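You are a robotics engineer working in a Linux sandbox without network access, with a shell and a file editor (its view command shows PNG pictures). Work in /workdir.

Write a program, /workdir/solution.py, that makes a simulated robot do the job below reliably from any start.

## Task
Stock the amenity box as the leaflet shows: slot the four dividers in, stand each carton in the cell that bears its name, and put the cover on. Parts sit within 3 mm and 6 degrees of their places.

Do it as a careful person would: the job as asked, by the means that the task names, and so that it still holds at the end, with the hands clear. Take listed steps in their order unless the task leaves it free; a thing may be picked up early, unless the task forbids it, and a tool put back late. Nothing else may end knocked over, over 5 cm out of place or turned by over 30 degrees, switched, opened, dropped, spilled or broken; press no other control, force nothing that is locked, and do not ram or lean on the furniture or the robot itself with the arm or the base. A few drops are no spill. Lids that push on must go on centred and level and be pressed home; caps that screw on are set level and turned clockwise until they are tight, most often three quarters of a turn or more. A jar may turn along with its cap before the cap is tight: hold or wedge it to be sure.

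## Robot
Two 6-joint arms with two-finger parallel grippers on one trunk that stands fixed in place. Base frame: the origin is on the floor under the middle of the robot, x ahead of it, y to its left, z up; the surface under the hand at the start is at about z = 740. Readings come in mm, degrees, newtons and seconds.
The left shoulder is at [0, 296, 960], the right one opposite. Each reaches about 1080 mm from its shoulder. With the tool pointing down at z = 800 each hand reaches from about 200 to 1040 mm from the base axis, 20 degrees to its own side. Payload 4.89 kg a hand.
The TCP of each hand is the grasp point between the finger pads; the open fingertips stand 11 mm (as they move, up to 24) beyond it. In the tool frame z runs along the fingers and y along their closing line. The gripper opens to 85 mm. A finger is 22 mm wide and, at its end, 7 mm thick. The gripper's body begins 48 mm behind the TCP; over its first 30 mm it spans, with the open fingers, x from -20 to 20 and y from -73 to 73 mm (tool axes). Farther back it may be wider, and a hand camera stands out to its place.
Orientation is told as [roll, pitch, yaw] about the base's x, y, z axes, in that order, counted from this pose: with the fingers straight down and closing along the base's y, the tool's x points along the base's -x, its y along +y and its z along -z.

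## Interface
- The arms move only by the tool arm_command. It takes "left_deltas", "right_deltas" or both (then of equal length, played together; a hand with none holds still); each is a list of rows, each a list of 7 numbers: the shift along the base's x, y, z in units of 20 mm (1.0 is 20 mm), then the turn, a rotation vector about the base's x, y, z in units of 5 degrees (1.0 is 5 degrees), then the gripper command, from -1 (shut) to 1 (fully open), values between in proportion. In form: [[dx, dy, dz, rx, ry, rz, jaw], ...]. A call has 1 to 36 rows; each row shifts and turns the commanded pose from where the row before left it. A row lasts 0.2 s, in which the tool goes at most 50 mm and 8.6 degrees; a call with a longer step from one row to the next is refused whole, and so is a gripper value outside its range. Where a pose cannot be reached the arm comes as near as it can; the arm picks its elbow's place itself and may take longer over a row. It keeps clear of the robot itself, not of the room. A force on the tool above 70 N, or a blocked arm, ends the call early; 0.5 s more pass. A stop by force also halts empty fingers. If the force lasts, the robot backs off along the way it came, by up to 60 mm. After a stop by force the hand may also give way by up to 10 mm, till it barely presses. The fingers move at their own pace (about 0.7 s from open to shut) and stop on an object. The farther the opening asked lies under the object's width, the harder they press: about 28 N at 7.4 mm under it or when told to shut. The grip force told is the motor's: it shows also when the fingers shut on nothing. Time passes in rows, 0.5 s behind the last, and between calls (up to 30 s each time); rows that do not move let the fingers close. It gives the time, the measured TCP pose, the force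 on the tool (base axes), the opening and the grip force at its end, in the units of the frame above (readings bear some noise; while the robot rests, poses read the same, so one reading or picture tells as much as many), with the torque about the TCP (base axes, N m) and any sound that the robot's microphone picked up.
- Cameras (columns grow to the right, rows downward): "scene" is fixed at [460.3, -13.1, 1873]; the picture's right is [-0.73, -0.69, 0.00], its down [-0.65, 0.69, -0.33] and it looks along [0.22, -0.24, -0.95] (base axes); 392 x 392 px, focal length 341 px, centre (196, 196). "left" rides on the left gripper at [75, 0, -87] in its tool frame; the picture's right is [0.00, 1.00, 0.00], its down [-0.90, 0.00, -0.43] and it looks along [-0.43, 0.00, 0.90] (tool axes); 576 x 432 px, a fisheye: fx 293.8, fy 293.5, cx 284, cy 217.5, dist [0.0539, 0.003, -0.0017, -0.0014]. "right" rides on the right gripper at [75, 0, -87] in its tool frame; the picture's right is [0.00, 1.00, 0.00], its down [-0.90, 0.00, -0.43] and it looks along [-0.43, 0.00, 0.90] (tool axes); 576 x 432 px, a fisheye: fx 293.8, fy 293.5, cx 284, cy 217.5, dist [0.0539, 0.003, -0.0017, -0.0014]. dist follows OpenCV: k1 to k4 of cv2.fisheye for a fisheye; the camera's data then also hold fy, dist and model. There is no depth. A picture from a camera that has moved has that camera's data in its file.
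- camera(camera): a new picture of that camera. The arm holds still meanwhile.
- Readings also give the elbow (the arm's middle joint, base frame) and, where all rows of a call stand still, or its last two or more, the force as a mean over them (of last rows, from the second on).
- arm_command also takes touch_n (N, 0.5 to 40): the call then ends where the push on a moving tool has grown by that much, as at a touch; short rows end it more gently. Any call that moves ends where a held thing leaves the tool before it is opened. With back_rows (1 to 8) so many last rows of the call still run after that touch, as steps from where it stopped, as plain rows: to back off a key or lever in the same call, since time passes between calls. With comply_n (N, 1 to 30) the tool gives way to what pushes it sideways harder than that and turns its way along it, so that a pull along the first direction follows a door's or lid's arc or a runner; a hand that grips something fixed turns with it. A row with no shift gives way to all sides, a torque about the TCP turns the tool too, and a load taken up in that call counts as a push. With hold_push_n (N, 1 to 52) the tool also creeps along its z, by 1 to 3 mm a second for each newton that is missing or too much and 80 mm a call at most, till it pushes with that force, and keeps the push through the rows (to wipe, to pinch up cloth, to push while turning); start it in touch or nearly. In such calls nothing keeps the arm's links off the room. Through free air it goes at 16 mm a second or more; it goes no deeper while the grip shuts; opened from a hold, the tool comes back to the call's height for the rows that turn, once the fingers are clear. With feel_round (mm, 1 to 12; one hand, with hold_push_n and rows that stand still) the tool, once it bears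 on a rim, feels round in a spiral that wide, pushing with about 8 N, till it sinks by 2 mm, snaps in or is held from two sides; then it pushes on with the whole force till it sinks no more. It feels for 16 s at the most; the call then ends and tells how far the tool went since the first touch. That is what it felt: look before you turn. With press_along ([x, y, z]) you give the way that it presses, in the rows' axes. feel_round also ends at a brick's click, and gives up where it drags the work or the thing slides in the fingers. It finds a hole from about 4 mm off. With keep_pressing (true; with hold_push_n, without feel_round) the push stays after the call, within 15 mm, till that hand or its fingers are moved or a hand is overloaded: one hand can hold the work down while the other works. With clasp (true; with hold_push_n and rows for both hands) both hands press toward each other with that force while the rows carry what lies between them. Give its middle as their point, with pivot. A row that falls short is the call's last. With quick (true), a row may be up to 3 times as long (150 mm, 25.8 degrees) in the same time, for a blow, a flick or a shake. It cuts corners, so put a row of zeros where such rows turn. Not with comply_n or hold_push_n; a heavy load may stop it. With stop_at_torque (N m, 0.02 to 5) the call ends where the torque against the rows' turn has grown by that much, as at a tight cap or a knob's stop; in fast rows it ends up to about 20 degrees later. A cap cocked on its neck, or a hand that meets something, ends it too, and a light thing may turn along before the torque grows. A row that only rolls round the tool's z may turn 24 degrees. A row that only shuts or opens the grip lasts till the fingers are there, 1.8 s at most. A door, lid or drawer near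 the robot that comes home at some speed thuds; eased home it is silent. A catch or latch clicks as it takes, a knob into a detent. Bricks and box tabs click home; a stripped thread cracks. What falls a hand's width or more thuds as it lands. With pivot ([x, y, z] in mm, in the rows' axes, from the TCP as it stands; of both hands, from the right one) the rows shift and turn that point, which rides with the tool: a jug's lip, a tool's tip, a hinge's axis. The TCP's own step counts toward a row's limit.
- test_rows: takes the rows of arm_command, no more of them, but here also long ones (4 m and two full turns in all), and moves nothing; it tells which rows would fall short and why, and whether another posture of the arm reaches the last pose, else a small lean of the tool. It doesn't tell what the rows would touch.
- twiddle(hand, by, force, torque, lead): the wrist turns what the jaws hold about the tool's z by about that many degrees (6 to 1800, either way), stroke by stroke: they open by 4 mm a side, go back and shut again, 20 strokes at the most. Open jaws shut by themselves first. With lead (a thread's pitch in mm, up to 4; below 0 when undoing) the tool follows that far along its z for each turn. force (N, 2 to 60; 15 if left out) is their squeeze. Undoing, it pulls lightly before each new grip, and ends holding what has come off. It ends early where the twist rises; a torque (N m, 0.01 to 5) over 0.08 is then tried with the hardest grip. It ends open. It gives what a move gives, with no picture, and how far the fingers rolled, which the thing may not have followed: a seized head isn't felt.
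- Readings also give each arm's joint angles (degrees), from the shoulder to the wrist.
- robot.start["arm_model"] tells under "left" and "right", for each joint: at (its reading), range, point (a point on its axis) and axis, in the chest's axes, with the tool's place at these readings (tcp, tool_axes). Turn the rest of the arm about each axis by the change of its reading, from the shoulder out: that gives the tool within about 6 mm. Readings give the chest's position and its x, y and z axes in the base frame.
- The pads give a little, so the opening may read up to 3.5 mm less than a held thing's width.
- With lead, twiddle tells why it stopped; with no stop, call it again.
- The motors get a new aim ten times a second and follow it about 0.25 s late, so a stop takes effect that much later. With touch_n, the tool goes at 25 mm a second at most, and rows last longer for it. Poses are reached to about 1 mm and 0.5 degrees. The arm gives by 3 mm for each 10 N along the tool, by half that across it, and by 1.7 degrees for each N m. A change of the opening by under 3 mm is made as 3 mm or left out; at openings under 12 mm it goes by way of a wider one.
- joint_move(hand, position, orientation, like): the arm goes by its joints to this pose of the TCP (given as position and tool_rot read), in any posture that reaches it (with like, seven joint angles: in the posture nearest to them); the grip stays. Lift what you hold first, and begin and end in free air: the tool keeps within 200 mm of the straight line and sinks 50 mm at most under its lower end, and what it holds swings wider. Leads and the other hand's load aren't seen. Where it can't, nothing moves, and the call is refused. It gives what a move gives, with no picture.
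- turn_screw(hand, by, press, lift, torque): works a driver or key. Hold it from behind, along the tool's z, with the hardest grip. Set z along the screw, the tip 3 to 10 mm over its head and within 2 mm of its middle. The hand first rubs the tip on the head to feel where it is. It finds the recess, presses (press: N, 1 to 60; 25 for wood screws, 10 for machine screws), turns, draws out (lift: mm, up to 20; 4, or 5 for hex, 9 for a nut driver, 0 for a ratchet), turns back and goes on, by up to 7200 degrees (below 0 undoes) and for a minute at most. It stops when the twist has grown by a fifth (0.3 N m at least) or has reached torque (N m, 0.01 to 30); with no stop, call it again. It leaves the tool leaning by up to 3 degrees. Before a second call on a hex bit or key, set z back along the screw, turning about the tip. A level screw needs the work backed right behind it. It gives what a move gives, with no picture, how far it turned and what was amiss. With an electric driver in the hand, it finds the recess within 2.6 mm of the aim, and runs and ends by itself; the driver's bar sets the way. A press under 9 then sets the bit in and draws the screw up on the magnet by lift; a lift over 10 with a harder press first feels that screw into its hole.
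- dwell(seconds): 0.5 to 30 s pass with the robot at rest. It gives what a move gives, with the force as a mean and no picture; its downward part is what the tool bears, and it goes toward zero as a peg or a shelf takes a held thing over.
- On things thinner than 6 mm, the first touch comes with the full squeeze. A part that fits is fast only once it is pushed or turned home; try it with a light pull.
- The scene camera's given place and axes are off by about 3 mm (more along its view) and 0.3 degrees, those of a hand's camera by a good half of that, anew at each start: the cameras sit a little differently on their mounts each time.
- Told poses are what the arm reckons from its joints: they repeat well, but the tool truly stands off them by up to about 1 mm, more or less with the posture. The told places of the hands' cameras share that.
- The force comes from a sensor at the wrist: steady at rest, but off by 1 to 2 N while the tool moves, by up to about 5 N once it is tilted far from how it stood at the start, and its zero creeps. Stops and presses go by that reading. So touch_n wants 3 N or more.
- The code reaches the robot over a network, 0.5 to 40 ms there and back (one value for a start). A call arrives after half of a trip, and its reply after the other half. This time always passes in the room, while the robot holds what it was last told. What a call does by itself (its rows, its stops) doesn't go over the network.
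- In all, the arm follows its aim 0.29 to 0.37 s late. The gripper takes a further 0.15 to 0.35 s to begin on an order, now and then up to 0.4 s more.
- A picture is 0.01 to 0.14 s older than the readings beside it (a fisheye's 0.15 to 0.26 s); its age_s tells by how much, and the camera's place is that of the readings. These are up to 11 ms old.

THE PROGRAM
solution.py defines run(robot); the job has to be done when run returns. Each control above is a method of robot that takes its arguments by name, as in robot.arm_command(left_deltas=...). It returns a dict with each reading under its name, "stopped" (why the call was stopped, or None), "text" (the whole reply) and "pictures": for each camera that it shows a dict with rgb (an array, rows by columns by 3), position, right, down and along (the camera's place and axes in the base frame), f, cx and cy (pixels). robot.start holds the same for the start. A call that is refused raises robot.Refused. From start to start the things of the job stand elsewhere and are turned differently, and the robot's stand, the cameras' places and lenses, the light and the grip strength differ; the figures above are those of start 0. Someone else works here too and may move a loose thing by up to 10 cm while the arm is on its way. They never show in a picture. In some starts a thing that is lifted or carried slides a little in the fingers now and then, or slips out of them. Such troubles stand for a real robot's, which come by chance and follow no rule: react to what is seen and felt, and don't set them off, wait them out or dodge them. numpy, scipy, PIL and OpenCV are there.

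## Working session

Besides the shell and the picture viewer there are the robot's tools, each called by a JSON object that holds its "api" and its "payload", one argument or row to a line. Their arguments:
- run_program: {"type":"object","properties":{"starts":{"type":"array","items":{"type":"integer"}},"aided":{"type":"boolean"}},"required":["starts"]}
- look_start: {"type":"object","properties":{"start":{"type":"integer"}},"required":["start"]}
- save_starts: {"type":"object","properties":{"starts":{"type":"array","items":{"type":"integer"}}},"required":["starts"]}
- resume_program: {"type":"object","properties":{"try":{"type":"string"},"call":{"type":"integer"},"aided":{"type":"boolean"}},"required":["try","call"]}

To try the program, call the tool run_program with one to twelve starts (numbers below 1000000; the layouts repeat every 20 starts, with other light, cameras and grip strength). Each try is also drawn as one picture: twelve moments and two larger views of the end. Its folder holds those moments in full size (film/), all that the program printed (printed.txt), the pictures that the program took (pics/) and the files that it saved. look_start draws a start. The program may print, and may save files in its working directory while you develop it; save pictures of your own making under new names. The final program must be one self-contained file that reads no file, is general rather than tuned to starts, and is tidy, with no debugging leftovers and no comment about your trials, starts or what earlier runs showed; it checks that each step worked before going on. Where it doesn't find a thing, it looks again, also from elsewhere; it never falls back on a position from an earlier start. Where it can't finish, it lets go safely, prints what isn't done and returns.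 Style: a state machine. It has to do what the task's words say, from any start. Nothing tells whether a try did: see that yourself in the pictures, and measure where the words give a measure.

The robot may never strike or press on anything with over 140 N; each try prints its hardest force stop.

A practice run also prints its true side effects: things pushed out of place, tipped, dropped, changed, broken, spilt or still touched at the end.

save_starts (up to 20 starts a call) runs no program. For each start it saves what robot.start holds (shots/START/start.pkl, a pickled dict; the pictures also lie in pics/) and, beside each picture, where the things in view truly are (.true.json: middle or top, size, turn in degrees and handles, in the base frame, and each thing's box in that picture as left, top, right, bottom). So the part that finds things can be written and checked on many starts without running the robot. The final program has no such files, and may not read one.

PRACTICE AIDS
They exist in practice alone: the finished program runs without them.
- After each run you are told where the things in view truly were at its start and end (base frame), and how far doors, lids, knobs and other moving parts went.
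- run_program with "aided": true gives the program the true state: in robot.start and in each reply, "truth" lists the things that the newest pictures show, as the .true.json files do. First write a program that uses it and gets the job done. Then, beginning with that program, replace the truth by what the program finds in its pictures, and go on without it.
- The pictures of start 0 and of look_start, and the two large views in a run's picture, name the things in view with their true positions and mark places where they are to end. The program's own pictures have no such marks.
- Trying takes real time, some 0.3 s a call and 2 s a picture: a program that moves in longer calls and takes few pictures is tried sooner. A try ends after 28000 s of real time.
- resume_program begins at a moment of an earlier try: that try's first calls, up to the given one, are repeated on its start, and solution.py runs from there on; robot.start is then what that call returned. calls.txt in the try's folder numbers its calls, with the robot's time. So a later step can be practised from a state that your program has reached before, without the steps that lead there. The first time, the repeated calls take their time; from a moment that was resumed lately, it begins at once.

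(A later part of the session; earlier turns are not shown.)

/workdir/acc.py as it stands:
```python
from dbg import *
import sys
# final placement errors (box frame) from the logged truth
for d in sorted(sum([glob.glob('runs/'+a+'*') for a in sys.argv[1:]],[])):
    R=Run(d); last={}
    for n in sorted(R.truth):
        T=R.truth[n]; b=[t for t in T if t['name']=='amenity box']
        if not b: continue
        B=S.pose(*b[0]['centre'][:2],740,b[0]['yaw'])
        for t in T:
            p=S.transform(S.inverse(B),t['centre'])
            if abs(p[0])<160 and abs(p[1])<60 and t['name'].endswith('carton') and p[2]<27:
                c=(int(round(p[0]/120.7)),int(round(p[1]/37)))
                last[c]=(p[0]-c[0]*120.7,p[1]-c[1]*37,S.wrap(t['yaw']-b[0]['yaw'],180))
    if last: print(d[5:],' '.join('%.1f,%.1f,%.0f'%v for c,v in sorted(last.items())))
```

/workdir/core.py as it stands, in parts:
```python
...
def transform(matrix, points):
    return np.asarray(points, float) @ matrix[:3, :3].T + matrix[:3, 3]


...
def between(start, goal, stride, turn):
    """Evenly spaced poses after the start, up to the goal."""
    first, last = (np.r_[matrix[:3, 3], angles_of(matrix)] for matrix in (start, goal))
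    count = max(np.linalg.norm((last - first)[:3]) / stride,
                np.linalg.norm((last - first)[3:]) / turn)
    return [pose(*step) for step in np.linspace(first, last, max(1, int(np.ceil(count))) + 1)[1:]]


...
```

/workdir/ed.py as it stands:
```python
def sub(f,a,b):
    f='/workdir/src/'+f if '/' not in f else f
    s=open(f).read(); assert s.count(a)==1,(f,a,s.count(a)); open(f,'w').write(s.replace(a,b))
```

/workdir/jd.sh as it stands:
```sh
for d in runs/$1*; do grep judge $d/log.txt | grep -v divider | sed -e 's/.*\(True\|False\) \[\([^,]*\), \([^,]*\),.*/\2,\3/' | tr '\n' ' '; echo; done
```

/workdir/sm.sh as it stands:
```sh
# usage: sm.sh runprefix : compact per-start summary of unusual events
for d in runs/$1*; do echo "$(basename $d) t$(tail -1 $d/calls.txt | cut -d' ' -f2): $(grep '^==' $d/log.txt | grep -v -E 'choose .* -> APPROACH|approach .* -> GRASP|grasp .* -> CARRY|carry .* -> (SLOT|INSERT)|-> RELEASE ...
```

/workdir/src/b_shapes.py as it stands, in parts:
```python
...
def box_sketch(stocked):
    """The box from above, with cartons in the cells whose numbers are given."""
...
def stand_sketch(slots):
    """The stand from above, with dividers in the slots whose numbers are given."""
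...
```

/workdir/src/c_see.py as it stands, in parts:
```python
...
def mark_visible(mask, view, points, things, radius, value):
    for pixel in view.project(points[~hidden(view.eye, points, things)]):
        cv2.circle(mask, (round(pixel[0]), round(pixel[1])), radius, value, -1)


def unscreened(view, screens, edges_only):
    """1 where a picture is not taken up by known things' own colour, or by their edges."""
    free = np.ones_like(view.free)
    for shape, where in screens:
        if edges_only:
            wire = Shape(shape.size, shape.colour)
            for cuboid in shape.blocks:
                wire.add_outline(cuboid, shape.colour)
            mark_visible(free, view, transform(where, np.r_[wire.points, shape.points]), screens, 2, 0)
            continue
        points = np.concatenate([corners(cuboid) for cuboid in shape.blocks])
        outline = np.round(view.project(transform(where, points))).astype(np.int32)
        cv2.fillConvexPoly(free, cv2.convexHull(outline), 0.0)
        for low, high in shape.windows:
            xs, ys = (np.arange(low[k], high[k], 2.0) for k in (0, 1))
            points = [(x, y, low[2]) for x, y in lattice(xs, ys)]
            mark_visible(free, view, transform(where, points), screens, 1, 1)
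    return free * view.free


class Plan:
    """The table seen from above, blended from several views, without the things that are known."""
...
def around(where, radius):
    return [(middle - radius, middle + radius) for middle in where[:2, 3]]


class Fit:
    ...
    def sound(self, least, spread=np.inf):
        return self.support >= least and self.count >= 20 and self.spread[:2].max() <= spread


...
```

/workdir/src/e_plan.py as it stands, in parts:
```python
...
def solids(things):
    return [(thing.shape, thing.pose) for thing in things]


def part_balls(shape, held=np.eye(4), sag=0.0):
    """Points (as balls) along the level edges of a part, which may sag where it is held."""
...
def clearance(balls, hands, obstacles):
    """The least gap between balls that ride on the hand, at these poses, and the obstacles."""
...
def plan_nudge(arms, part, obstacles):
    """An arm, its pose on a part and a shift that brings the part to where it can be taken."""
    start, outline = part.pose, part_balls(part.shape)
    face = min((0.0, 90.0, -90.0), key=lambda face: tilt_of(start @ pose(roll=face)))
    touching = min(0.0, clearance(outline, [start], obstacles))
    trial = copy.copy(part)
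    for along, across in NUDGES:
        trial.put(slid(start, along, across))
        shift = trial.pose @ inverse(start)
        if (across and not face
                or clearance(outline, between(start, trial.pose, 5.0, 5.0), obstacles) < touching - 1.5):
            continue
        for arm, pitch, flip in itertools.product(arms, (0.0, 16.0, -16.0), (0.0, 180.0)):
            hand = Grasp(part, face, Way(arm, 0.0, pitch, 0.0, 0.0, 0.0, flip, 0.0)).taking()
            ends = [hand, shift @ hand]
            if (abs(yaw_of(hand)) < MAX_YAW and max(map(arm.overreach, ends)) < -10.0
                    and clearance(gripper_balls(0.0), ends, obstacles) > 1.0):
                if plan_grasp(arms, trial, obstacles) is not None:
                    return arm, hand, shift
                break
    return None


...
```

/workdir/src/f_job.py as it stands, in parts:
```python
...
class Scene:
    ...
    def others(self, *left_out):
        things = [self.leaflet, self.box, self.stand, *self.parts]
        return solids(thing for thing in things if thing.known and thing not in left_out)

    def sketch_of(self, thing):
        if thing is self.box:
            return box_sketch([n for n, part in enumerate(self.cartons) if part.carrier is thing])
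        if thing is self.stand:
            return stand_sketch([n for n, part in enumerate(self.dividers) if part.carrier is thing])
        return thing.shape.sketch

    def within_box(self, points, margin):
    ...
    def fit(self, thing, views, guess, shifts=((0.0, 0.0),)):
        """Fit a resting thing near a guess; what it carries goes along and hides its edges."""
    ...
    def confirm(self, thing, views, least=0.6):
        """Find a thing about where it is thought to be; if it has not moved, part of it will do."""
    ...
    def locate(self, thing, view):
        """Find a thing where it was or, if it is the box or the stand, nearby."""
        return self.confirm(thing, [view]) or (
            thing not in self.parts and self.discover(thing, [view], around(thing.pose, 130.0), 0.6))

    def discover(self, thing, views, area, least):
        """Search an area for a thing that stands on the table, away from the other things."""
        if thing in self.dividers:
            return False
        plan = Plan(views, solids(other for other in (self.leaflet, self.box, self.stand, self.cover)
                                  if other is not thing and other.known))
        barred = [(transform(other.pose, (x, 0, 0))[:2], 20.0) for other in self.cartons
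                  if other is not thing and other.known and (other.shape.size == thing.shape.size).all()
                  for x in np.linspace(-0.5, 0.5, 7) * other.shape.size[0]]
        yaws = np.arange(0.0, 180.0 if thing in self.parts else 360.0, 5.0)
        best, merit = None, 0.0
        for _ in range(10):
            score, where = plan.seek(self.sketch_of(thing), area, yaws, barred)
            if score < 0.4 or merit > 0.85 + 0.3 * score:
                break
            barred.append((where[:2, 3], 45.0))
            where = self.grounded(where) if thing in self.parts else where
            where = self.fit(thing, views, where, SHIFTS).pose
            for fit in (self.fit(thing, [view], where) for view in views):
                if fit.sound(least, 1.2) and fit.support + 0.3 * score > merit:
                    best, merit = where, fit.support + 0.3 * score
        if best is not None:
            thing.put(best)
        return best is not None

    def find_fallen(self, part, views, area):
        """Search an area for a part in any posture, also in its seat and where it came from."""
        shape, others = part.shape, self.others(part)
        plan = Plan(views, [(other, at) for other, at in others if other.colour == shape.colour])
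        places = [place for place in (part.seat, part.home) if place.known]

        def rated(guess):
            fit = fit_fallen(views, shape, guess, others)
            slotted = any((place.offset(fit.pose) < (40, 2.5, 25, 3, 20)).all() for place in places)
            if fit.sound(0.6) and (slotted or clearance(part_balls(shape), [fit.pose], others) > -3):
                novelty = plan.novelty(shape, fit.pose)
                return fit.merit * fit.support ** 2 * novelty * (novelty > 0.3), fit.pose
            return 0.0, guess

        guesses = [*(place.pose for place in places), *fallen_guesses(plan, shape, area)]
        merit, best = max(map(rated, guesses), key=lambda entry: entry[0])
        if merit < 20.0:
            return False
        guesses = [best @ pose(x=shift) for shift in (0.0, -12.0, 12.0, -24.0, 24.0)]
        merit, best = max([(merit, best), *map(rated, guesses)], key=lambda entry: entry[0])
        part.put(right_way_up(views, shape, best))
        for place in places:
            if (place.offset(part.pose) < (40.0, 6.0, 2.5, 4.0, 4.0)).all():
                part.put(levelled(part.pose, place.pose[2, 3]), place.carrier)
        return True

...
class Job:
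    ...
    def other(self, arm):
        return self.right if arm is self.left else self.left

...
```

```bash
cd /workdir && cp -r src src_v4 && cat ed.py && python - <<'EOF'
from ed import sub
sub('c_see.py', """            mark_visible(free, view, transform(where, np.r_[wire.points, shape.points]), screens, 2, 0)
""", """            points = transform(where, np.r_[wire.points, shape.points])
            mark_visible(free, view, points, screens, 2, 0)
""")
sub('e_plan.py', """        if (across and not face
                or clearance(outline, between(start, trial.pose, 5.0, 5.0), obstacles) < touching - 1.5):
            continue
""", """        path = between(start, trial.pose, 5.0, 5.0)
        if (across and not face) or clearance(outline, path, obstacles) < touching - 1.5:
            continue
""")
sub('f_job.py', """        if thing is self.box:
            return box_sketch([n for n, part in enumerate(self.cartons) if part.carrier is thing])
        if thing is self.stand:
            return stand_sketch([n for n, part in enumerate(self.dividers) if part.carrier is thing])
        return thing.shape.sketch
""", """        if thing in self.parts:
            return thing.shape.sketch
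        sketch, parts = ((box_sketch, self.cartons) if thing is self.box
                         else (stand_sketch, self.dividers))
        return sketch([number for number, part in enumerate(parts) if part.carrier is thing])
""")
sub('f_job.py', """        return self.confirm(thing, [view]) or (
            thing not in self.parts and self.discover(thing, [view], around(thing.pose, 130.0), 0.6))
""", """        if self.confirm(thing, [view]):
            return True
        return thing not in self.parts and self.discover(
            thing, [view], around(thing.pose, 130.0), 0.6)
""")
sub('f_job.py', """        plan = Plan(views, solids(other for other in (self.leaflet, self.box, self.stand, self.cover)
                                  if other is not thing and other.known))
        barred = [(transform(other.pose, (x, 0, 0))[:2], 20.0) for other in self.cartons
                  if other is not thing and other.known and (other.shape.size == thing.shape.size).all()
                  for x in np.linspace(-0.5, 0.5, 7) * other.shape.size[0]]
""", """        plan = Plan(views, self.others(thing, *self.dividers, *self.cartons))
        twins = [other for other in self.cartons if other is not thing and other.known
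                 and (other.shape.size == thing.shape.size).all()]
        barred = [(transform(twin.pose, (x, 0, 0))[:2], 20.0) for twin in twins
                  for x in np.linspace(-0.5, 0.5, 7) * twin.shape.size[0]]
""")
sub('f_job.py', """            if fit.sound(0.6) and (slotted or clearance(part_balls(shape), [fit.pose], others) > -3):
""", """            if fit.sound(0.6) and (slotted or clearance(outline, [fit.pose], others) > -3.0):
""")
sub('f_job.py', """        shape, others = part.shape, self.others(part)
""", """        shape, outline, others = part.shape, part_balls(part.shape), self.others(part)
""")
EOF
awk 'length>100 {print FILENAME": "FNR}' src/[a-f]*.py; grep -n "sketch_of" src/*.py; sh build.sh dev; cat t25.py; time python t25.py 2>&1 | tail -30
```

```text
def sub(f,a,b):
    f='/workdir/src/'+f if '/' not in f else f
    s=open(f).read(); assert s.count(a)==1,(f,a,s.count(a)); open(f,'w').write(s.replace(a,b))
src/f_job.py:42:    def sketch_of(self, thing):
src/f_job.py:120:            score, where = plan.seek(self.sketch_of(thing), area, yaws, barred)
# offline: plans for all parts from the true layouts
from fall import *
def truth(k):
    T={}
    for f in glob.glob(f'shots/{k}/pics/*.true.json'):
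        j=json.load(open(f))
        for t in (j['things'] if isinstance(j,dict) else j): T[t['name'],tuple(t['centre'])]=t
    return list(T.values())
def scene(k):
    T=truth(k);Z=S.Scene();get=lambda n:[t for t in T if n in t['name']]
    P=lambda t,d=0:S.pose(*t['centre'][:2],740,t['yaw']+d)
    b=get('amenity box')[0];Z.box.put(S.pose(*b['centre'][:2],740,-90+S.wrap(b['yaw']+90,180)))
    Z.stand.put(P(get('stand')[0],90));Z.cover.put(P(get('cover')[0],90))
    for c in Z.cartons:
        t=get(c.name)[0];T.remove(t);c.put(P(t))
    return Z
def job(k):
    Z=scene(k);arms=ARMS(f'start{k}');o=[]
    for p in Z.parts:
        A=arms if p.pose[1,3]>60 else arms[::-1]
        g=S.plan_grasp(A,p,Z.others(p))
        if g is None: o.append(p.name[:8]+':NONE')
        elif g.way.lean or g.way.bite<10 or (g.way.margin<7) or abs(g.way.pitch)>8 or g.way.arm is not A[0]: o.append(f'{p.name[:12]}:{g.way.arm.side[0]}'+','.join('%g'%v for v in g.way[1:6]))
        p.put(p.seat.pose);Z.judge(p)
    return f'{k} '+' '.join(o)
if __name__=='__main__':
    from multiprocessing import Pool
    for r in Pool(2).imap(job,range(20)): print(r,flush=True)
0 cotton buds :r0,0,0,6,7 dental kit c:r0,0,0,6,7 ear plugs ca:r0,0,0,6,7
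1 shoe sponge :r0,-16,0,10,7 cotton buds :r0,-8,0,6,7 dental kit c:r0,0,0,6,7 ear plugs ca:r0,0,0,6,7
2 cotton buds :r0,0,0,6,7 shower cap c:r0,-8,6,6,7 dental kit c:r0,0,0,6,7 ear plugs ca:r0,0,0,6,7
3 cotton buds :r0,0,0,6,7 dental kit c:r0,0,0,6,7 ear plugs ca:r0,0,0,6,7
4 shoe sponge :l8,0,0,10,7 cotton buds :r0,0,6,6,7 dental kit c:r0,0,0,6,7 ear plugs ca:r0,0,0,6,7
5 shoe sponge :r-8,-16,0,10,7 cotton buds :r0,8,0,6,7 dental kit c:r0,0,0,6,7 ear plugs ca:r0,0,0,6,7
6 shoe sponge :l0,0,0,10,7 cotton buds :r-16,0,0,6,7 dental kit c:r0,0,-6,6,7 ear plugs ca:r0,0,0,6,7
7 cotton buds :r0,0,0,6,7 dental kit c:r0,0,0,6,7 ear plugs ca:r0,0,0,6,7
8 cotton buds :r0,0,0,6,7 dental kit c:r0,0,0,6,7 ear plugs ca:r0,0,0,6,7
9 cotton buds :r0,0,0,6,7 dental kit c:r0,0,0,6,7 ear plugs ca:r0,0,0,6,7
10 cotton buds :r0,0,0,6,7 dental kit c:r0,0,0,6,7 ear plugs ca:r0,0,0,6,7
11 cotton buds :r0,0,0,6,7 dental kit c:r0,0,0,6,7 ear plugs ca:r0,0,0,6,7
12 cotton buds :r0,0,0,6,7 dental kit c:r0,0,0,6,7 dental kit c:r-20,0,-12,6,7 ear plugs ca:r0,0,0,6,7
13 cotton buds :r0,0,0,6,7 dental kit c:r0,0,0,6,7 ear plugs ca:r0,0,0,6,7
14 cotton buds :r0,0,0,6,7 dental kit c:r0,0,0,6,7 ear plugs ca:r0,0,0,6,7
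15 cotton buds :r0,0,0,6,7 dental kit c:r0,0,0,6,7 ear plugs ca:r0,0,0,6,7
16 shoe sponge :l0,0,0,10,7 cotton buds :r0,8,0,6,7 dental kit c:r0,0,0,6,7 ear plugs ca:r0,0,0,6,7
17 cotton buds :r0,0,0,6,7 dental kit c:r0,0,0,6,7 ear plugs ca:r0,0,0,6,7
18 second short:l0,-16,0,10,7 cotton buds :r0,0,0,6,7 dental kit c:r0,0,0,6,7 ear plugs ca:r0,0,0,6,7
19 cotton buds :r0,0,0,6,7 dental kit c:r0,0,0,6,7 ear plugs ca:r0,0,0,6,7
real	0m7.740s
user	0m13.759s
sys	0m0.249s
```

{"api": "run_program", "payload": {
  "starts": [52],
  "aided": true
}}

```text
start 52: the program ran to its end; ended at 628 s after 308 calls; force stops 0; side effects: none; picture: runs/029_start52/film.png
truly, at the start (base frame, mm): amenity box middle [773.0, -7.0, 755.0], turned -89.0 degrees; long divider middle [752.0, 387.0, 756.0], turned 7.0 degrees; short divider middle [763.0, 304.0, 756.0], turned 7.0 degrees; long divider middle [758.0, 346.0, 756.0], turned 7.0 degrees; short divider middle [768.0, 262.0, 756.0], turned 7.0 degrees; shower cap carton middle [647.0, -521.0, 757.0], turned -34.0 degrees; cotton buds carton middle [893.0, -143.0, 757.0], turned 114.0 degrees; shoe sponge carton middle [648.0, -376.0, 757.0], turned -75.0 degrees; dental kit carton middle [732.0, -291.0, 757.0], turned -89.0 degrees; dental kit carton middle [1018.0, -324.0, 757.0], turned -114.0 degrees; comb carton middle [844.0, -331.0, 757.0], turned -100.0 degrees; sewing kit carton middle [776.0, -462.0, 757.0], turned -19.0 degrees; ear plugs carton middle [919.0, -287.0, 757.0], turned 89.0 degrees; hand cream carton middle [597.0, -277.0, 757.0], turned -158.0 degrees; bamboo cover middle [597.0, -2.0, 771.0], turned -88.0 degrees; divider stand middle [760.0, 325.0, 746.0], turned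 -83.0 degrees
truly, at the end (base frame, mm): amenity box middle [771.0, -10.0, 755.0], turned -88.0 degrees; long divider middle [753.0, -11.0, 758.0], turned 92.0 degrees; short divider middle [774.0, -97.0, 758.0], turned 2.0 degrees; long divider middle [790.0, -9.0, 758.0], turned 92.0 degrees; short divider middle [769.0, 76.0, 758.0], turned 1.0 degrees; shower cap carton middle [730.0, 110.0, 764.0], turned -89.0 degrees; cotton buds carton middle [767.0, 110.0, 764.0], turned 92.0 degrees; shoe sponge carton middle [805.0, 112.0, 764.0], turned -88.0 degrees; dental kit carton middle [771.0, -11.0, 764.0], turned -89.0 degrees; dental kit carton middle [733.0, -11.0, 764.0], turned -89.0 degrees; comb carton middle [808.0, -9.0, 764.0], turned -89.0 degrees; sewing kit carton middle [736.0, -130.0, 764.0], turned -89.0 degrees; ear plugs carton middle [773.0, -131.0, 764.0], turned 91.0 degrees; hand cream carton middle [812.0, -129.0, 764.0], turned -89.0 degrees; bamboo cover middle [770.0, -10.0, 778.0], turned -88.0 degrees
The box is stocked and covered.
```

```bash
cd /workdir && ls runs | tail -3 && sh sm.sh 029; python acc.py 029; sh jd.sh 029
```

```text
027_start43
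028_start43
029_start52
029_start52 t627.7:  slot 1long>REGRIP; approach cotton buds>SEARCH; search cotton buds>CHOOSE; carry cotton buds>DROPPED; dropped cotton buds>SEARCH; search cotton buds>CHOOSE; check cotton buds>SEARCH; search cotton buds>CHOOSE; choose cover>FINISH; 
029_start52 -0.7,0.2,-1 0.6,0.2,0 -0.0,1.2,0 -0.3,-1.0,-1 1.0,-0.0,-1 0.3,0.0,-1 -2.0,-2.2,-1 0.3,-2.2,-1 -0.3,-0.2,-1
0.1,0.3 332.5,144.9 0.0,0.4 0.0,0.3 1.5,0.6 0.4,0.4 1.0,0.2 0.6,0.7 0.6,0.7 0.0,0.9 0.9,1.3 1.0,1.3 0.3,0.1 0.0,0.5 1.4,0.6 0.3,0.3 1.0,0.2 0.4,0.8 0.7,0.7 0.1,0.8 1.2,0.0 
```

View /workdir/runs/029_start52/film.png

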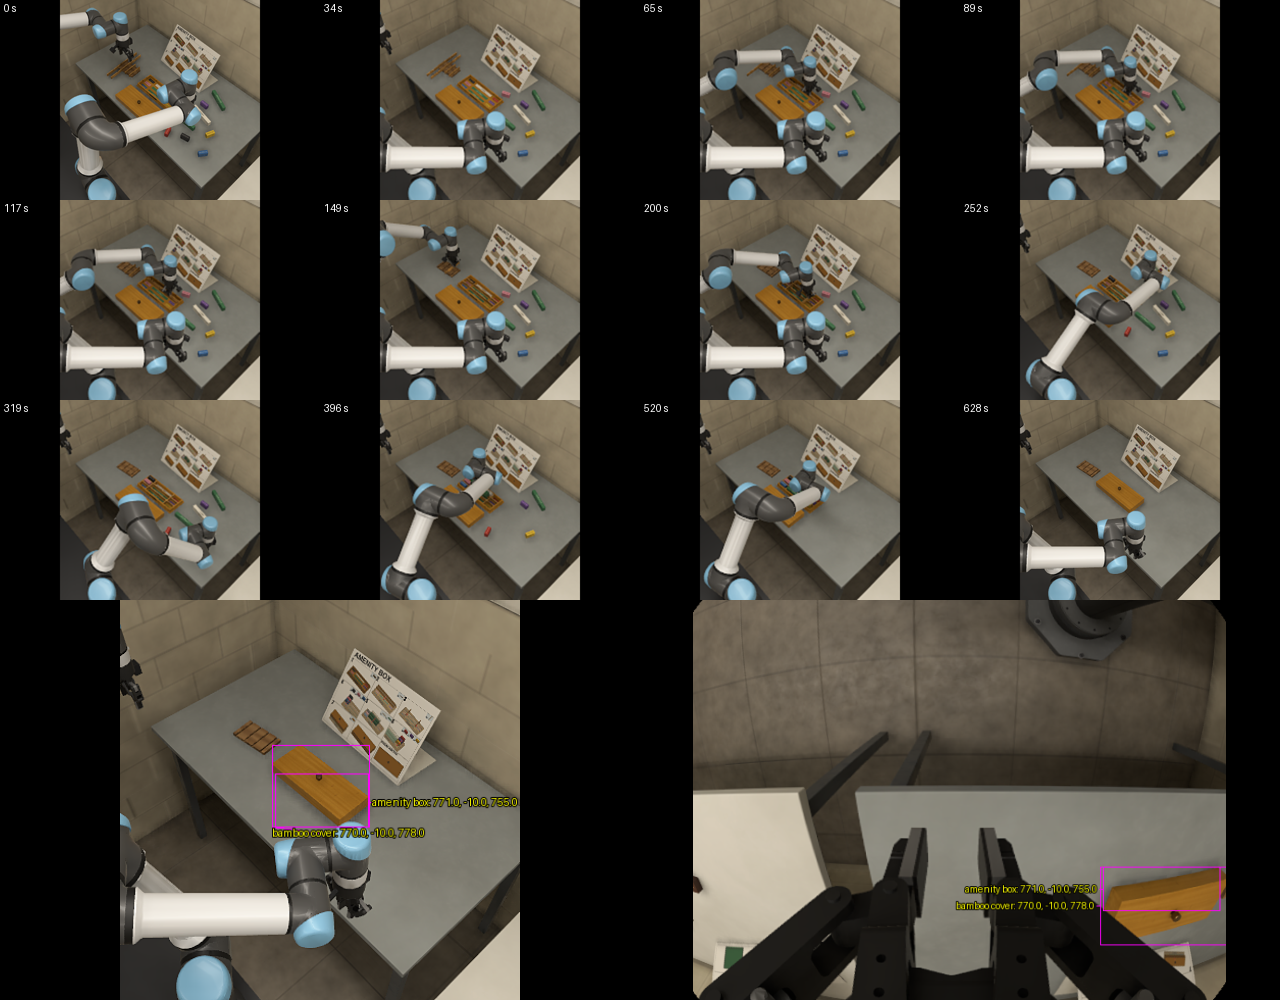

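```bash
cd /workdir && cat acc.py; cat t40.sh; grep -n "cotton buds" runs/029_start52/log.txt | head -30; awk '/on_choose cotton buds/{c++} c>=1 && c<=3' runs/029_start52/log.txt | cut -c1-220 | head -90
```

```text
from dbg import *
import sys
# final placement errors (box frame) from the logged truth
for d in sorted(sum([glob.glob('runs/'+a+'*') for a in sys.argv[1:]],[])):
    R=Run(d); last={}
    for n in sorted(R.truth):
        T=R.truth[n]; b=[t for t in T if t['name']=='amenity box']
        if not b: continue
        B=S.pose(*b[0]['centre'][:2],740,b[0]['yaw'])
        for t in T:
            p=S.transform(S.inverse(B),t['centre'])
            if abs(p[0])<160 and abs(p[1])<60 and t['name'].endswith('carton') and p[2]<27:
                c=(int(round(p[0]/120.7)),int(round(p[1]/37)))
                last[c]=(p[0]-c[0]*120.7,p[1]-c[1]*37,S.wrap(t['yaw']-b[0]['yaw'],180))
    if last: print(d[5:],' '.join('%.1f,%.1f,%.0f'%v for c,v in sorted(last.items())))
# context of a failed judgement: t40.sh rundir name
grep -v "fit#" runs/$1/log.txt | grep -B${3:-14} -m1 "$2" | cut -c1-${4:-135}
19:  discover cotton buds carton v[0, 1, 2, 3] True 892.7 -144.3 740.0 114.1 0.0 0.0
32:    cotton buds carton 892.7 -144.3 740.0 114.1 0.0 0.0
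285:== on_choose cotton buds carton -> APPROACH
302:== on_approach cotton buds carton -> SEARCH
312:  discover cotton buds carton v[27] True 922.3 -217.6 740.0 113.5 0.0 0.0
313:  judge cotton buds carton False [332.5, 144.9, 7.5, 21.9, 0.0] at 922.3 -217.6 757.0 113.5 0.0 0.0
314:== on_search cotton buds carton -> CHOOSE
315:== on_choose cotton buds carton -> APPROACH
326:== on_approach cotton buds carton -> GRASP
331:== on_grasp cotton buds carton -> CARRY
334:== on_carry cotton buds carton -> DROPPED
336:== on_dropped cotton buds carton -> SEARCH
342:  discover cotton buds carton v[30] False 
353:  discover cotton buds carton v[30, 31, 32, 33] True 766.3 109.2 747.5 91.7 0.0 0.0
354:  judge cotton buds carton True [0.0, 0.4, 0.0, 0.0, 0.0] at 766.3 109.2 764.5 91.7 0.0 0.0
355:== on_search cotton buds carton -> CHOOSE
662:== on_choose cotton buds carton -> CHECK
663:== on_check cotton buds carton -> SEARCH
669:  discover cotton buds carton v[65] True 766.1 109.2 747.5 91.6 0.0 0.0
670:  judge cotton buds carton True [0.0, 0.5, 0.0, 0.2, 0.0] at 766.1 109.2 764.5 91.6 0.0 0.0
671:== on_search cotton buds carton -> CHOOSE
== on_choose cotton buds carton -> APPROACH
  plan (0.0, 'right', 0.0, 0.0, 0.0, 6.0, 7.0, 180.0, 180.0)
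  r n12  -> 891.9 -144.3 832.7 -66.1 0.2 0.0 F[0.5, 0.7, -0.5] T[-0.09, 0.08, 0.01] w35.8 g0.0 t252.3 
  truth [([771.0, -10.0, 755.0], -88.0, 0), ([893.0, -143.0, 757.0], 114.0, 0)]
  look 25
  fit#204 v[25] 55 pink lit/pink sup 1.00 n84 at 892.9 -142.3 739.8 114.1 -0.0 -0.0 d [1.7, -1.0, -0.2, -0.0, -0.0, 0.0] sx 0.23
  fit#205 v[25] 55 pink lit/pink sup 1.00 n84 at 892.9 -142.3 739.8 114.1 -0.0 -0.0 d [1.7, -1.0, -0.2, -0.0, -0.0, 0.0] sx 0.23
  plan (0.0, 'right', 0.0, 0.0, 0.0, 6.0, 7.0, 180.0, 180.0)
  r n4  -> 892.6 -141.8 805.7 -66.1 0.2 0.0 F[-0.5, 1.0, -0.3] T[-0.13, -0.07, 0.01] w35.8 g0.0 t254.0 
  truth [([771.0, -10.0, 755.0], -88.0, 0), ([923.0, -217.0, 757.0], 114.0, 0)]
  look 26
  fit#208 v[26] 55 pink lit/pink sup 0.01 n1 at 892.7 -142.4 740.0 114.0 0.0 -0.0 d [0.0, 0.2, 0.0, -0.0, 0.0, -0.1] sx 3.00
  fit#209 v[26] 55 pink lit/pink sup 0.01 n1 at 892.7 -142.4 740.0 114.0 0.0 -0.0 d [0.0, 0.2, 0.0, -0.0, 0.0, -0.1] sx 3.00
  fit#210 v[26] 55 pink lit/pink sup 0.00 n0 at 884.7 -146.0 740.0 114.1 0.0 0.0 d [0.0, 0.0, 0.0, 0.0, 0.0, 0.0] sx 3.00
  fit#211 v[26] 55 pink lit/pink sup 0.00 n0 at 901.1 -138.6 740.0 114.1 0.0 0.0 d [0.0, 0.0, 0.0, 0.0, 0.0, 0.0] sx 3.00
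  fit#212 v[26] 55 pink lit/pink sup 0.00 n0 at 889.2 -134.1 740.0 114.1 0.0 0.0 d [-0.0, 0.0, 0.0, 0.0, 0.0, 0.0] sx 3.00
  fit#213 v[26] 55 pink lit/pink sup 0.05 n4 at 896.0 -150.7 740.0 113.6 0.0 -0.0 d [0.0, 0.6, 0.0, -0.0, 0.0, -0.5] sx 3.00
== on_approach cotton buds carton -> SEARCH
  r n14  -> 882.6 -142.0 940.1 -0.3 -0.3 0.0 F[0.3, 0.6, -0.6] T[-0.09, 0.04, -0.02] w85.1 g0.0 t257.6 
  truth [([771.0, -10.0, 755.0], -88.0, 0), ([923.0, -217.0, 757.0], 114.0, 0)]
  look 27
  fit#217 v[27] 334 wood sup 0.83 n606 at 771.4 -10.1 739.0 -88.4 -0.0 -0.1 d [0.2, 1.0, -1.0, -0.1, -0.0, 0.2] sx 0.11
  fit#218 v[27] 334 wood sup 0.83 n606 at 771.4 -10.1 739.0 -88.4 -0.0 -0.1 d [0.2, 1.0, -1.0, -0.1, -0.0, 0.2] sx 0.11
  fit#219 v[27] 334 wood sup 0.83 n606 at 771.4 -10.0 739.0 -88.4 -0.0 -0.1 d [0.2, -8.0, -1.0, -0.1, -0.0, 0.2] sx 0.11
  fit#220 v[27] 334 wood sup 0.16 n95 at 756.8 -10.4 739.3 -89.1 -0.1 0.0 d [0.2, -4.6, -0.7, 0.0, -0.1, -0.5] sx 0.18
  fit#221 v[27] 334 wood sup 0.83 n607 at 771.5 -10.1 739.0 -88.4 -0.0 -0.1 d [-8.8, 1.0, -1.0, -0.1, -0.0, 0.2] sx 0.11
  fit#222 v[27] 334 wood sup 0.82 n603 at 771.4 -10.0 739.0 -88.4 -0.0 -0.1 d [9.2, 1.0, -1.0, -0.1, -0.0, 0.2] sx 0.11
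  discover cotton buds carton v[27] True 922.3 -217.6 740.0 113.5 0.0 0.0
  judge cotton buds carton False [332.5, 144.9, 7.5, 21.9, 0.0] at 922.3 -217.6 757.0 113.5 0.0 0.0
== on_search cotton buds carton -> CHOOSE
== on_choose cotton buds carton -> APPROACH
  plan (0.0, 'right', 0.0, 0.0, 0.0, 6.0, 7.0, 180.0, 180.0)
  r n14  -> 921.9 -218.2 833.1 -66.6 -0.1 0.0 F[0.2, 0.4, 0.0] T[-0.04, 0.03, 0.0] w35.8 g0.1 t262.3 
  truth [([771.0, -10.0, 755.0], -88.0, 0), ([923.0, -217.0, 757.0], 114.0, 0)]
  look 28
  fit#225 v[28] 55 pink lit/pink sup 1.00 n84 at 922.2 -217.0 740.0 113.4 -0.0 -0.0 d [0.6, -0.2, 0.0, -0.0, -0.0, -0.1] sx 0.25
  plan (0.0, 'right', 0.0, 0.0, 0.0, 6.0, 7.0, 180.0, 180.0)
  r n4  -> 922.9 -217.6 806.3 -66.6 -0.1 0.0 F[0.6, 0.7, -0.1] T[-0.09, 0.08, 0.01] w35.8 g0.1 t263.9 
  truth [([771.0, -10.0, 755.0], -88.0, 0), ([923.0, -217.0, 757.0], 114.0, 0)]
  look 29
  fit#228 v[29] 55 pink lit/pink sup 0.99 n83 at 922.5 -217.4 739.6 113.3 0.0 0.0 d [-0.4, -0.1, -0.4, 0.0, 0.0, -0.1] sx 0.26
== on_approach cotton buds carton -> GRASP
  r n1  -> 922.9 -217.6 806.3 -66.6 -0.1 0.0 F[0.6, 1.0, -0.4] T[-0.13, 0.08, 0.01] w35.8 g0.1 t264.8 
  r n8 {'touch_n': 6.0} -> 922.7 -217.8 791.8 -66.6 -0.1 0.0 F[0.1, 0.9, 0.1] T[-0.14, 0.01, 0.01] w35.8 g0.1 t267.0 
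  r n4  -> 922.6 -217.8 791.8 -67.1 -0.1 0.0 F[-0.1, 0.7, 0.1] T[-0.1, -0.03, 0.03] w22.1 g10.4 t268.8 
  r n7  -> 922.4 -218.0 841.2 -67.1 -0.1 0.0 F[0.2, 0.8, -0.9] T[-0.11, 0.02, -0.01] w21.8 g10.3 t270.8 
== on_grasp cotton buds carton -> CARRY
  r n18  -> 767.8 109.9 841.1 -88.6 -0.1 -0.0 F[0.4, 0.9, -0.1] T[-0.13, 0.04, 0.01] w17.9 g0.1 t274.8 STOP stopped in row 18 (right hand): the held thing left the tool; the commanded pose is now the measured one
  r n5  -> 767.6 110.0 856.3 -88.6 -0.1 -0.0 F[0.3, 0.3, -0.7] T[-0.04, 0.04, -0.01] w17.9 g0.0 t276.4 
== on_carry cotton buds carton -> DROPPED
  r n5  -> 767.7 109.9 896.7 -88.6 0.0 0.0 F[0.3, 0.3, -1.1] T[-0.04, 0.04, -0.01] w17.9 g0.0 t278.1 
== on_dropped cotton buds carton -> SEARCH
  r n24  -> 419.5 -499.8 1021.3 -0.3 -0.1 0.0 F[-0.1, 0.3, -0.2] T[-0.04, -0.02, -0.01] w17.9 g0.1 t283.7 
  l n21  -> 756.8 109.8 940.0 0.3 -0.2 0.2 F[-0.1, 0.1, 0.3] T[0.0, -0.03, 0.01] w85.1 g0.1 t288.5 
  truth [([771.0, -10.0, 755.0], -88.0, 0), ([767.0, 110.0, 764.0], 92.0, 0)]
  look 30
  fit#232 v[30] 334 wood sup 0.96 n779 at 770.2 -11.5 740.2 -88.2 0.0 -0.2 d [1.4, -1.3, 0.2, -0.2, 0.0, 0.2] sx 0.08
  discover cotton buds carton v[30] False 
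  l n7  -> 696.9 199.9 940.4 0.3 -0.2 0.2 F[0.0, 0.0, 0.4] T[0.0, -0.02, -0.01] w85.1 g0.1 t291.1 
  truth [([771.0, -10.0, 755.0], -88.0, 0), ([767.0, 110.0, 764.0], 92.0, 0)]
  look 31
  l n9  -> 696.7 19.8 940.5 0.3 -0.2 0.2 F[-0.2, 0.3, 0.2] T[-0.02, -0.03, -0.01] w85.1 g0.0 t293.6 
  truth [([771.0, -10.0, 755.0], -88.0, 0), ([767.0, 110.0, 764.0], 92.0, 0)]
  look 32
  l n9  -> 837.4 110.5 940.3 0.3 -0.2 0.2 F[-0.3, -0.2, 0.1] T[0.03, -0.05, 0.0] w85.1 g0.1 t296.1 
  truth [([771.0, -10.0, 755.0], -88.0, 0), ([767.0, 110.0, 764.0], 92.0, 0)]
  look 33
  fit#239 v[30, 31, 32, 33] 334 wood sup 0.87 n2584 at 770.4 -11.4 739.7 -88.2 -0.2 -0.2 d [-0.1, 0.2, -0.3, -0.2, -0.2, -0.0] sx 0.06
  discover cotton buds carton v[30, 31, 32, 33] True 766.3 109.2 747.5 91.7 0.0 0.0
  judge cotton buds carton True [0.0, 0.4, 0.0, 0.0, 0.0] at 766.3 109.2 764.5 91.7 0.0 0.0
== on_search cotton buds carton -> CHOOSE
== on_choose shoe sponge carton -> CHECK
  l n20  -> 418.9 500.2 1020.4 0.3 -0.4 0.1 F[0.1, -0.2, 0.6] T[0.07, 0.02, -0.03] w85.1 g0.0 t301.9 
  r n28  -> 804.8 96.2 836.0 -88.1 -0.6 -0.1 F[0.4, 0.3, -0.5] T[-0.04, 0.05, 0.0] w85.1 g0.0 t308.1 
  truth [([771.0, -10.0, 755.0], -88.0, 0), ([805.0, 112.0, 764.0], -88.0, 0)]
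  look 34
  fit#242 v[34] 334 wood sup 0.85 n473 at 770.3 -9.8 739.6 -88.5 0.1 -0.2 d [-1.6, -0.0, -0.4, -0.2, 0.1, -0.2] sx 0.09
  fit#243 v[34] 55 black lit/black dark/black sup 0.80 n61 at 804.4 111.9 747.3 -88.4 0.0 -0.0 d [-0.2, 0.5, -0.2, -0.0, 0.0, -0.0] sx 0.27
  fit#244 v[34] 55 black lit/black dark/black sup 0.80 n61 at 804.4 111.9 747.3 -88.4 0.0 -0.0 d [-0.2, 0.5, -0.2, -0.0, 0.0, -0.0] sx 0.27
  fit#245 v[34] 55 black lit/black dark/black sup 0.10 n7 at 813.0 112.1 747.3 -88.0 0.0 0.0 d [-0.1, 0.2, -0.2, 0.0, 0.0, 0.4] sx 0.33
  fit#246 v[34] 55 black lit/black dark/black sup 0.24 n12 at 791.8 111.6 747.4 -89.4 0.0 0.0 d [-0.2, -3.0, -0.1, 0.0, 0.0, -1.1] sx 0.43
  fit#247 v[34] 55 black lit/black dark/black sup 0.70 n53 at 804.4 110.9 747.6 -88.4 -0.0 -0.0 d [-8.2, 0.5, 0.1, -0.0, -0.0, -0.1] sx 0.62
  fit#248 v[34] 55 black lit/black dark/black sup 0.63 n38 at 804.2 120.2 747.7 -88.4 0.0 -0.0 d [0.5, 0.6, 0.2, -0.0, 0.0, -0.1] sx 0.81
  judge shoe sponge carton True [0.0, 0.3, 0.0, 0.1, 0.0] at 804.4 111.9 764.5 -88.4 0.0 0.0
== on_check shoe sponge carton -> CHOOSE
== on_choose shower cap carton -> APPROACH
  plan (0.0, 'right', 0.0, 0.0, 0.0, 10.0, 7.0, 180.0, 180.0)
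  r n25  -> 646.2 -520.6 834.0 -34.0 0.1 -0.1 F[0.4, 1.6, -1.1] T[-0.22, 0.04, 0.01] w35.5 g0.0 t314.2 
  truth [([771.0, -10.0, 755.0], -88.0, 0), ([647.0, -521.0, 757.0], -34.0, 0)]
  look 35
```

```bash
cd /workdir && sh sm.sh 026; python acc.py 026; grep -h "cotton buds\|hand cream" runs/026_start52/log.txt | grep -v truth | head -40
```

```text
026_start41 t549.5:  choose cover>FINISH; 
026_start42 t702.5:  slot 1short>REGRIP x2; insert sewing kit>CARRY; choose cover>FINISH; 
026_start43 t629.2:  choose cover>FINISH; 
026_start44 t719.7:  insert cover>CARRY; grasp cover>SET_DOWN; set_down cover>CHOOSE; choose cover>FINISH; 
026_start45 t682.5:  choose cover>FINISH; 
026_start46 t600.8:  check hand cream>SEARCH; search hand cream>CHOOSE; choose cover>FINISH; 
026_start47 t553.9:  choose cover>FINISH; 
026_start48 t646.4:  grasp 1long>DROPPED; dropped 1long>SEARCH; search 1long>CHOOSE; approach shoe sponge>SEARCH; search shoe sponge>CHOOSE; choose cover>FINISH; 
026_start49 t562.7:  choose cover>FINISH; 
026_start50 t573.1:  approach comb>SEARCH; search comb>CHOOSE; choose cover>FINISH; 
026_start51 t579.0:  choose cover>FINISH; 
026_start52 t557.9:  choose cover>FINISH; 
026_start41 -0.5,1.0,0 -0.9,-0.3,0 0.2,0.8,0 0.8,-0.6,0 1.0,0.2,0 1.3,0.1,0 -0.2,-0.8,0 -1.1,-0.1,0 1.2,0.2,0
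026_start42 0.4,-2.1,1 0.7,-1.1,1 0.1,-1.1,0 0.6,0.0,1 -1.0,-1.0,0 -0.6,-0.0,1 -0.1,1.1,0 0.3,0.1,1 0.7,-0.9,0
026_start43 1.7,0.0,0 1.7,0.0,0 0.7,0.0,0 1.0,1.0,0 1.0,0.0,0 1.0,0.0,0 0.3,0.0,0 1.3,0.0,0 1.3,0.0,0
026_start44 0.3,0.9,0 1.7,-0.1,0 1.0,0.9,0 0.6,1.0,1 -0.0,1.0,0 0.4,0.0,0 -0.0,0.1,0 -0.7,0.1,0 -0.3,1.1,1
026_start45 -0.1,0.8,0 -1.4,0.7,-1 1.3,0.9,0 -0.7,-1.0,0 0.0,0.0,0 0.7,0.0,0 -0.3,-0.8,-1 -0.6,-0.8,0 -0.9,-1.8,0
026_start46 1.2,-1.0,0 0.9,-1.1,1 0.5,-1.2,1 0.1,-0.9,1 -0.2,-1.0,1 -0.3,-0.1,1 0.3,0.0,0 0.1,0.9,1 -0.4,-0.2,1
026_start47 -0.7,-0.1,0 -1.2,0.1,0 0.2,0.6,0 -0.6,0.7,0 -0.1,1.0,0 -0.5,0.2,0 0.5,1.5,0 1.0,1.8,0 -1.4,0.8,0
026_start48 -0.2,-1.2,0 -0.2,-1.8,1 -0.4,-1.5,1 0.2,-0.3,0 -0.0,0.0,0 -0.1,-0.7,0 0.7,-0.5,0 0.2,1.8,0 -0.8,1.1,0
026_start49 0.4,1.2,0 -0.3,1.2,0 1.0,1.2,0 -0.3,-0.0,0 1.0,1.0,0 1.3,-0.0,0 1.1,-0.3,0 1.4,-0.3,0 0.7,0.8,1
026_start50 -0.1,-1.6,0 -1.8,-0.3,0 -0.6,-0.3,1 0.8,0.8,1 -1.0,0.1,1 0.2,0.1,1 0.6,1.3,0 -0.2,0.5,0 -0.9,1.7,0
026_start51 -0.7,0.9,0 0.7,0.9,0 0.0,-0.1,0 -0.4,-0.0,0 0.0,-1.0,0 -0.7,1.0,0 -0.0,0.1,-1 -0.7,0.1,0 -0.3,0.1,0
026_start52 0.0,-0.9,0 0.7,-0.9,0 -0.7,0.1,0 -0.6,2.0,1 0.0,1.0,0 -1.4,0.0,0 -0.3,0.9,0 0.3,0.9,1 -0.0,0.9,0
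  discover cotton buds carton v[0, 1, 2, 3] True 892.5 -144.4 740.0 113.6 0.0 0.0
  discover hand cream carton v[0, 1, 2, 3] True 596.1 -278.3 740.0 21.4 0.0 0.0
    cotton buds carton 892.5 -144.4 740.0 113.6 0.0 0.0
    hand cream carton 596.1 -278.3 740.0 21.4 0.0 0.0
== on_choose cotton buds carton -> APPROACH
== on_approach cotton buds carton -> GRASP
== on_grasp cotton buds carton -> CARRY
== on_carry cotton buds carton -> INSERT
== on_insert cotton buds carton -> RELEASE
== on_release cotton buds carton -> CHECK
  judge cotton buds carton True [0.5, 0.3, 0.0, 0.6, 0.0] at 766.5 110.9 764.5 -89.4 0.0 0.0
== on_check cotton buds carton -> CHOOSE
== on_choose hand cream carton -> APPROACH
== on_approach hand cream carton -> GRASP
== on_grasp hand cream carton -> CARRY
== on_carry hand cream carton -> INSERT
== on_insert hand cream carton -> RELEASE
== on_release hand cream carton -> CHECK
  judge hand cream carton True [1.6, 0.6, 0.0, 0.0, 0.0] at 809.8 -130.8 764.5 -88.9 0.0 0.0
== on_check hand cream carton -> CHOOSE
== on_choose cotton buds carton -> CHECK
  judge cotton buds carton True [0.4, 0.5, 0.0, 0.1, 0.0] at 766.7 110.6 764.5 -88.9 0.0 0.0
== on_check cotton buds carton -> CHOOSE
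== on_choose hand cream carton -> CHECK
  judge hand cream carton True [1.7, 0.6, 0.0, 0.1, 0.0] at 809.7 -130.6 764.5 -88.9 0.0 0.0
== on_check hand cream carton -> CHOOSE
```

```bash
cd /workdir && grep -v "fit#" runs/029_start52/log.txt | sed -n '/on_choose first long/,/on_check first long/p' | cut -c1-170
```

```text
== on_choose first long divider -> APPROACH
  plan (0.0, 'left', -70.0, 0.0, 0.0, 10.0, 7.0, 0.0, 180.0)
  r n11  -> 418.9 -499.2 1019.2 -0.1 -0.1 0.1 F[-0.2, 0.7, -0.6] T[-0.1, -0.02, 0.01] w85.1 g0.1 t34.4 
  l n16  -> 685.8 334.5 826.6 7.3 0.3 0.1 F[-0.2, 0.7, 0.3] T[-0.11, -0.03, 0.0] w18.2 g0.1 t38.2 
  truth [([773.0, -7.0, 755.0], -89.0, 0), ([752.0, 387.0, 756.0], 7.0, 0), ([758.0, 346.0, 756.0], 7.0, 0)]
  look 4
  plan (0.0, 'left', -70.0, 0.0, 0.0, 10.0, 7.0, 0.0, 180.0)
  l n4  -> 687.1 335.8 799.5 7.3 0.3 0.1 F[0.2, 0.5, 0.2] T[-0.1, 0.04, 0.01] w18.2 g0.0 t39.7 
  truth [([773.0, -7.0, 755.0], -89.0, 0), ([752.0, 387.0, 756.0], 7.0, 0), ([758.0, 346.0, 756.0], 7.0, 0)]
  look 5
== on_approach first long divider -> GRASP
  l n1  -> 687.1 335.9 799.5 7.3 0.3 0.1 F[0.0, 0.3, 0.2] T[-0.05, -0.01, 0.01] w18.2 g0.1 t40.6 
  l n10 {'touch_n': 6.0} -> 687.2 335.8 781.3 7.3 0.3 0.1 F[-0.1, 0.0, 0.5] T[0.02, -0.03, 0.03] w18.2 g0.0 t43.2 
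  l n4  -> 687.2 335.8 781.3 7.3 0.3 0.1 F[0.0, 0.2, 0.5] T[-0.02, -0.01, 0.03] w4.8 g30.8 t45.2 
  l n7  -> 687.3 336.1 835.5 7.3 0.4 0.1 F[-0.7, -0.6, -0.3] T[0.09, -0.08, 0.0] w4.8 g31.3 t47.3 
== on_grasp first long divider -> CARRY
  l n20  -> 773.7 -100.7 835.7 91.4 0.3 -0.2 F[0.0, 0.1, -0.2] T[-0.04, -0.02, 0.0] w5.1 g31.3 t51.9 
  truth [([773.0, -7.0, 755.0], -89.0, 0), ([752.0, 387.0, 756.0], 7.0, 0), ([772.0, -31.0, 802.0], 92.0, 6)]
  look 6
  held True at 771.9 -29.1 810.5 91.6 0.3 -0.2 d [1.7, 0.1, 0.2, -0.0, 0.0, 0.2]
== on_carry first long divider -> SLOT
  l n1  -> 792.4 -79.4 834.7 91.4 -3.5 0.0 F[-1.2, 0.2, -0.1] T[-0.05, -0.16, 0.01] w5.1 g31.1 t53.0 
  l n2  -> 792.5 -79.5 834.4 91.3 -3.5 0.0 F[-0.7, 0.1, -0.3] T[-0.05, -0.1, -0.01] w5.1 g31.5 t54.0 
  l n16 {'touch_n': 12.0} -> 793.2 -79.8 803.7 91.3 -3.5 0.0 F[-0.4, 0.5, 0.1] T[-0.09, -0.05, 0.01] w5.1 g31.5 t57.8 
  l n2  -> 792.4 -82.0 803.6 91.3 -3.5 0.0 F[-0.6, 0.2, -0.1] T[-0.04, -0.09, 0.04] w5.1 g30.8 t58.9 
  l n11  -> 792.5 -80.4 800.9 91.3 -0.3 -0.1 F[-0.3, 0.6, 3.3] T[0.16, -0.01, -0.01] w5.1 g31.3 t61.7 
  l n2  -> 792.4 -80.3 800.8 91.3 0.0 -0.3 F[-0.6, -1.8, 7.3] T[0.09, -0.03, 0.02] w5.1 g31.2 t62.7 
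  l n17 {'touch_n': 16.0} -> 793.2 -79.3 800.7 91.3 0.3 -0.1 F[-0.5, 0.7, 1.8] T[-0.13, -0.04, -0.03] w5.1 g31.2 t64.8 STOP
  l n8  -> 792.2 -78.9 843.3 91.3 0.1 -0.1 F[-0.3, 0.3, -0.7] T[-0.05, -0.05, -0.02] w5.1 g31.4 t67.0 
== on_slot first long divider -> REGRIP
  l n3  -> 717.5 -79.7 839.6 91.4 -0.1 0.1 F[0.3, 0.2, -0.2] T[-0.03, 0.03, 0.01] w5.1 g31.5 t68.2 
  l n12  -> 717.4 -79.7 806.4 91.3 -0.4 0.2 F[-0.3, -0.5, 1.7] T[0.26, -0.06, 0.02] w5.1 g31.6 t71.3 
  l n3 {'touch_n': 4.0} -> 717.4 -79.6 806.4 91.3 -0.3 0.1 F[-0.4, 0.2, 0.9] T[-0.07, -0.05, 0.02] w5.1 g31.7 t72.5 STOP
  l n4  -> 718.1 -80.3 806.4 91.3 0.0 0.5 F[-0.1, 0.5, 0.5] T[-0.08, -0.03, 0.02] w9.9 g0.1 t73.9 
  l n1  -> 718.2 -80.2 805.5 91.3 0.0 0.5 F[0.1, 0.0, 0.4] T[0.0, 0.01, 0.02] w9.9 g0.1 t74.7 
  l n4  -> 718.2 -80.2 805.4 91.3 0.0 0.5 F[0.0, 0.1, 0.4] T[0.0, -0.01, 0.02] w4.8 g31.2 t76.5 
  l n4  -> 718.1 -80.0 835.7 91.3 0.1 0.5 F[0.0, 0.0, -0.3] T[0.02, -0.01, 0.01] w4.8 g31.3 t78.0 
== on_regrip first long divider -> CARRY
  l n6  -> 775.0 -100.7 835.4 91.3 0.0 0.5 F[0.1, 0.0, 0.2] T[-0.01, 0.0, 0.01] w4.8 g31.1 t79.8 
  truth [([773.0, -7.0, 755.0], -89.0, 0), ([752.0, 387.0, 756.0], 7.0, 0), ([774.0, -29.0, 810.0], 91.0, 0)]
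  look 7
  held True at 773.0 -28.7 810.3 91.4 -0.0 0.5 d [2.0, 0.2, -0.1, -0.0, -0.0, 0.1]
== on_carry first long divider -> SLOT
  l n1  -> 792.8 -78.8 834.6 91.3 -3.3 0.2 F[-0.5, 0.0, -0.1] T[-0.01, -0.07, 0.02] w4.8 g31.4 t80.9 
  l n2  -> 792.7 -80.1 834.3 91.3 -3.3 0.2 F[-0.2, 0.3, 0.0] T[-0.05, -0.03, 0.01] w4.8 g31.3 t81.9 
  l n15 {'touch_n': 12.0} -> 792.8 -80.1 804.1 91.3 -3.3 0.2 F[-0.6, 0.0, 0.2] T[-0.01, -0.1, 0.01] w4.8 g31.2 t85.5 
  l n2  -> 793.1 -81.0 804.1 91.3 -3.4 0.2 F[-0.1, 1.7, 0.5] T[-0.01, -0.03, 0.02] w4.8 g31.1 t86.6 
  l n11  -> 792.5 -80.4 799.7 91.3 0.1 0.3 F[-0.1, -0.1, 0.2] T[0.01, -0.03, 0.0] w4.8 g31.2 t89.4 
  l n2  -> 793.0 -79.8 796.2 91.3 0.1 0.3 F[-0.4, -0.5, 0.3] T[0.06, -0.08, 0.01] w4.8 g31.1 t90.4 
  l n14 {'touch_n': 16.0} -> 793.1 -79.4 783.4 91.3 0.0 0.2 F[-3.3, 1.8, 12.8] T[0.12, 0.01, 0.04] w4.8 g31.7 t93.8 
== on_slot first long divider -> RELEASE
  l n4  -> 793.0 -79.4 783.4 91.3 0.0 0.3 F[-0.1, -0.1, 0.5] T[0.01, -0.05, 0.02] w12.2 g0.0 t95.8 
  l n10  -> 793.3 -79.7 816.5 91.3 0.0 0.3 F[0.4, -0.2, -0.1] T[0.03, 0.05, 0.01] w12.2 g0.0 t98.5 
== on_release first long divider -> CHECK
  truth [([773.0, -9.0, 755.0], -89.0, 0), ([752.0, 387.0, 756.0], 7.0, 0), ([792.0, -8.0, 758.0], 91.0, 0)]
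  look 8
  judge first long divider True [0.0, 0.4, 0.0, 0.1, 0.0] at 791.6 -8.5 758.5 -88.6 0.0 0.0
== on_check first long divider -> CHOOSE
```

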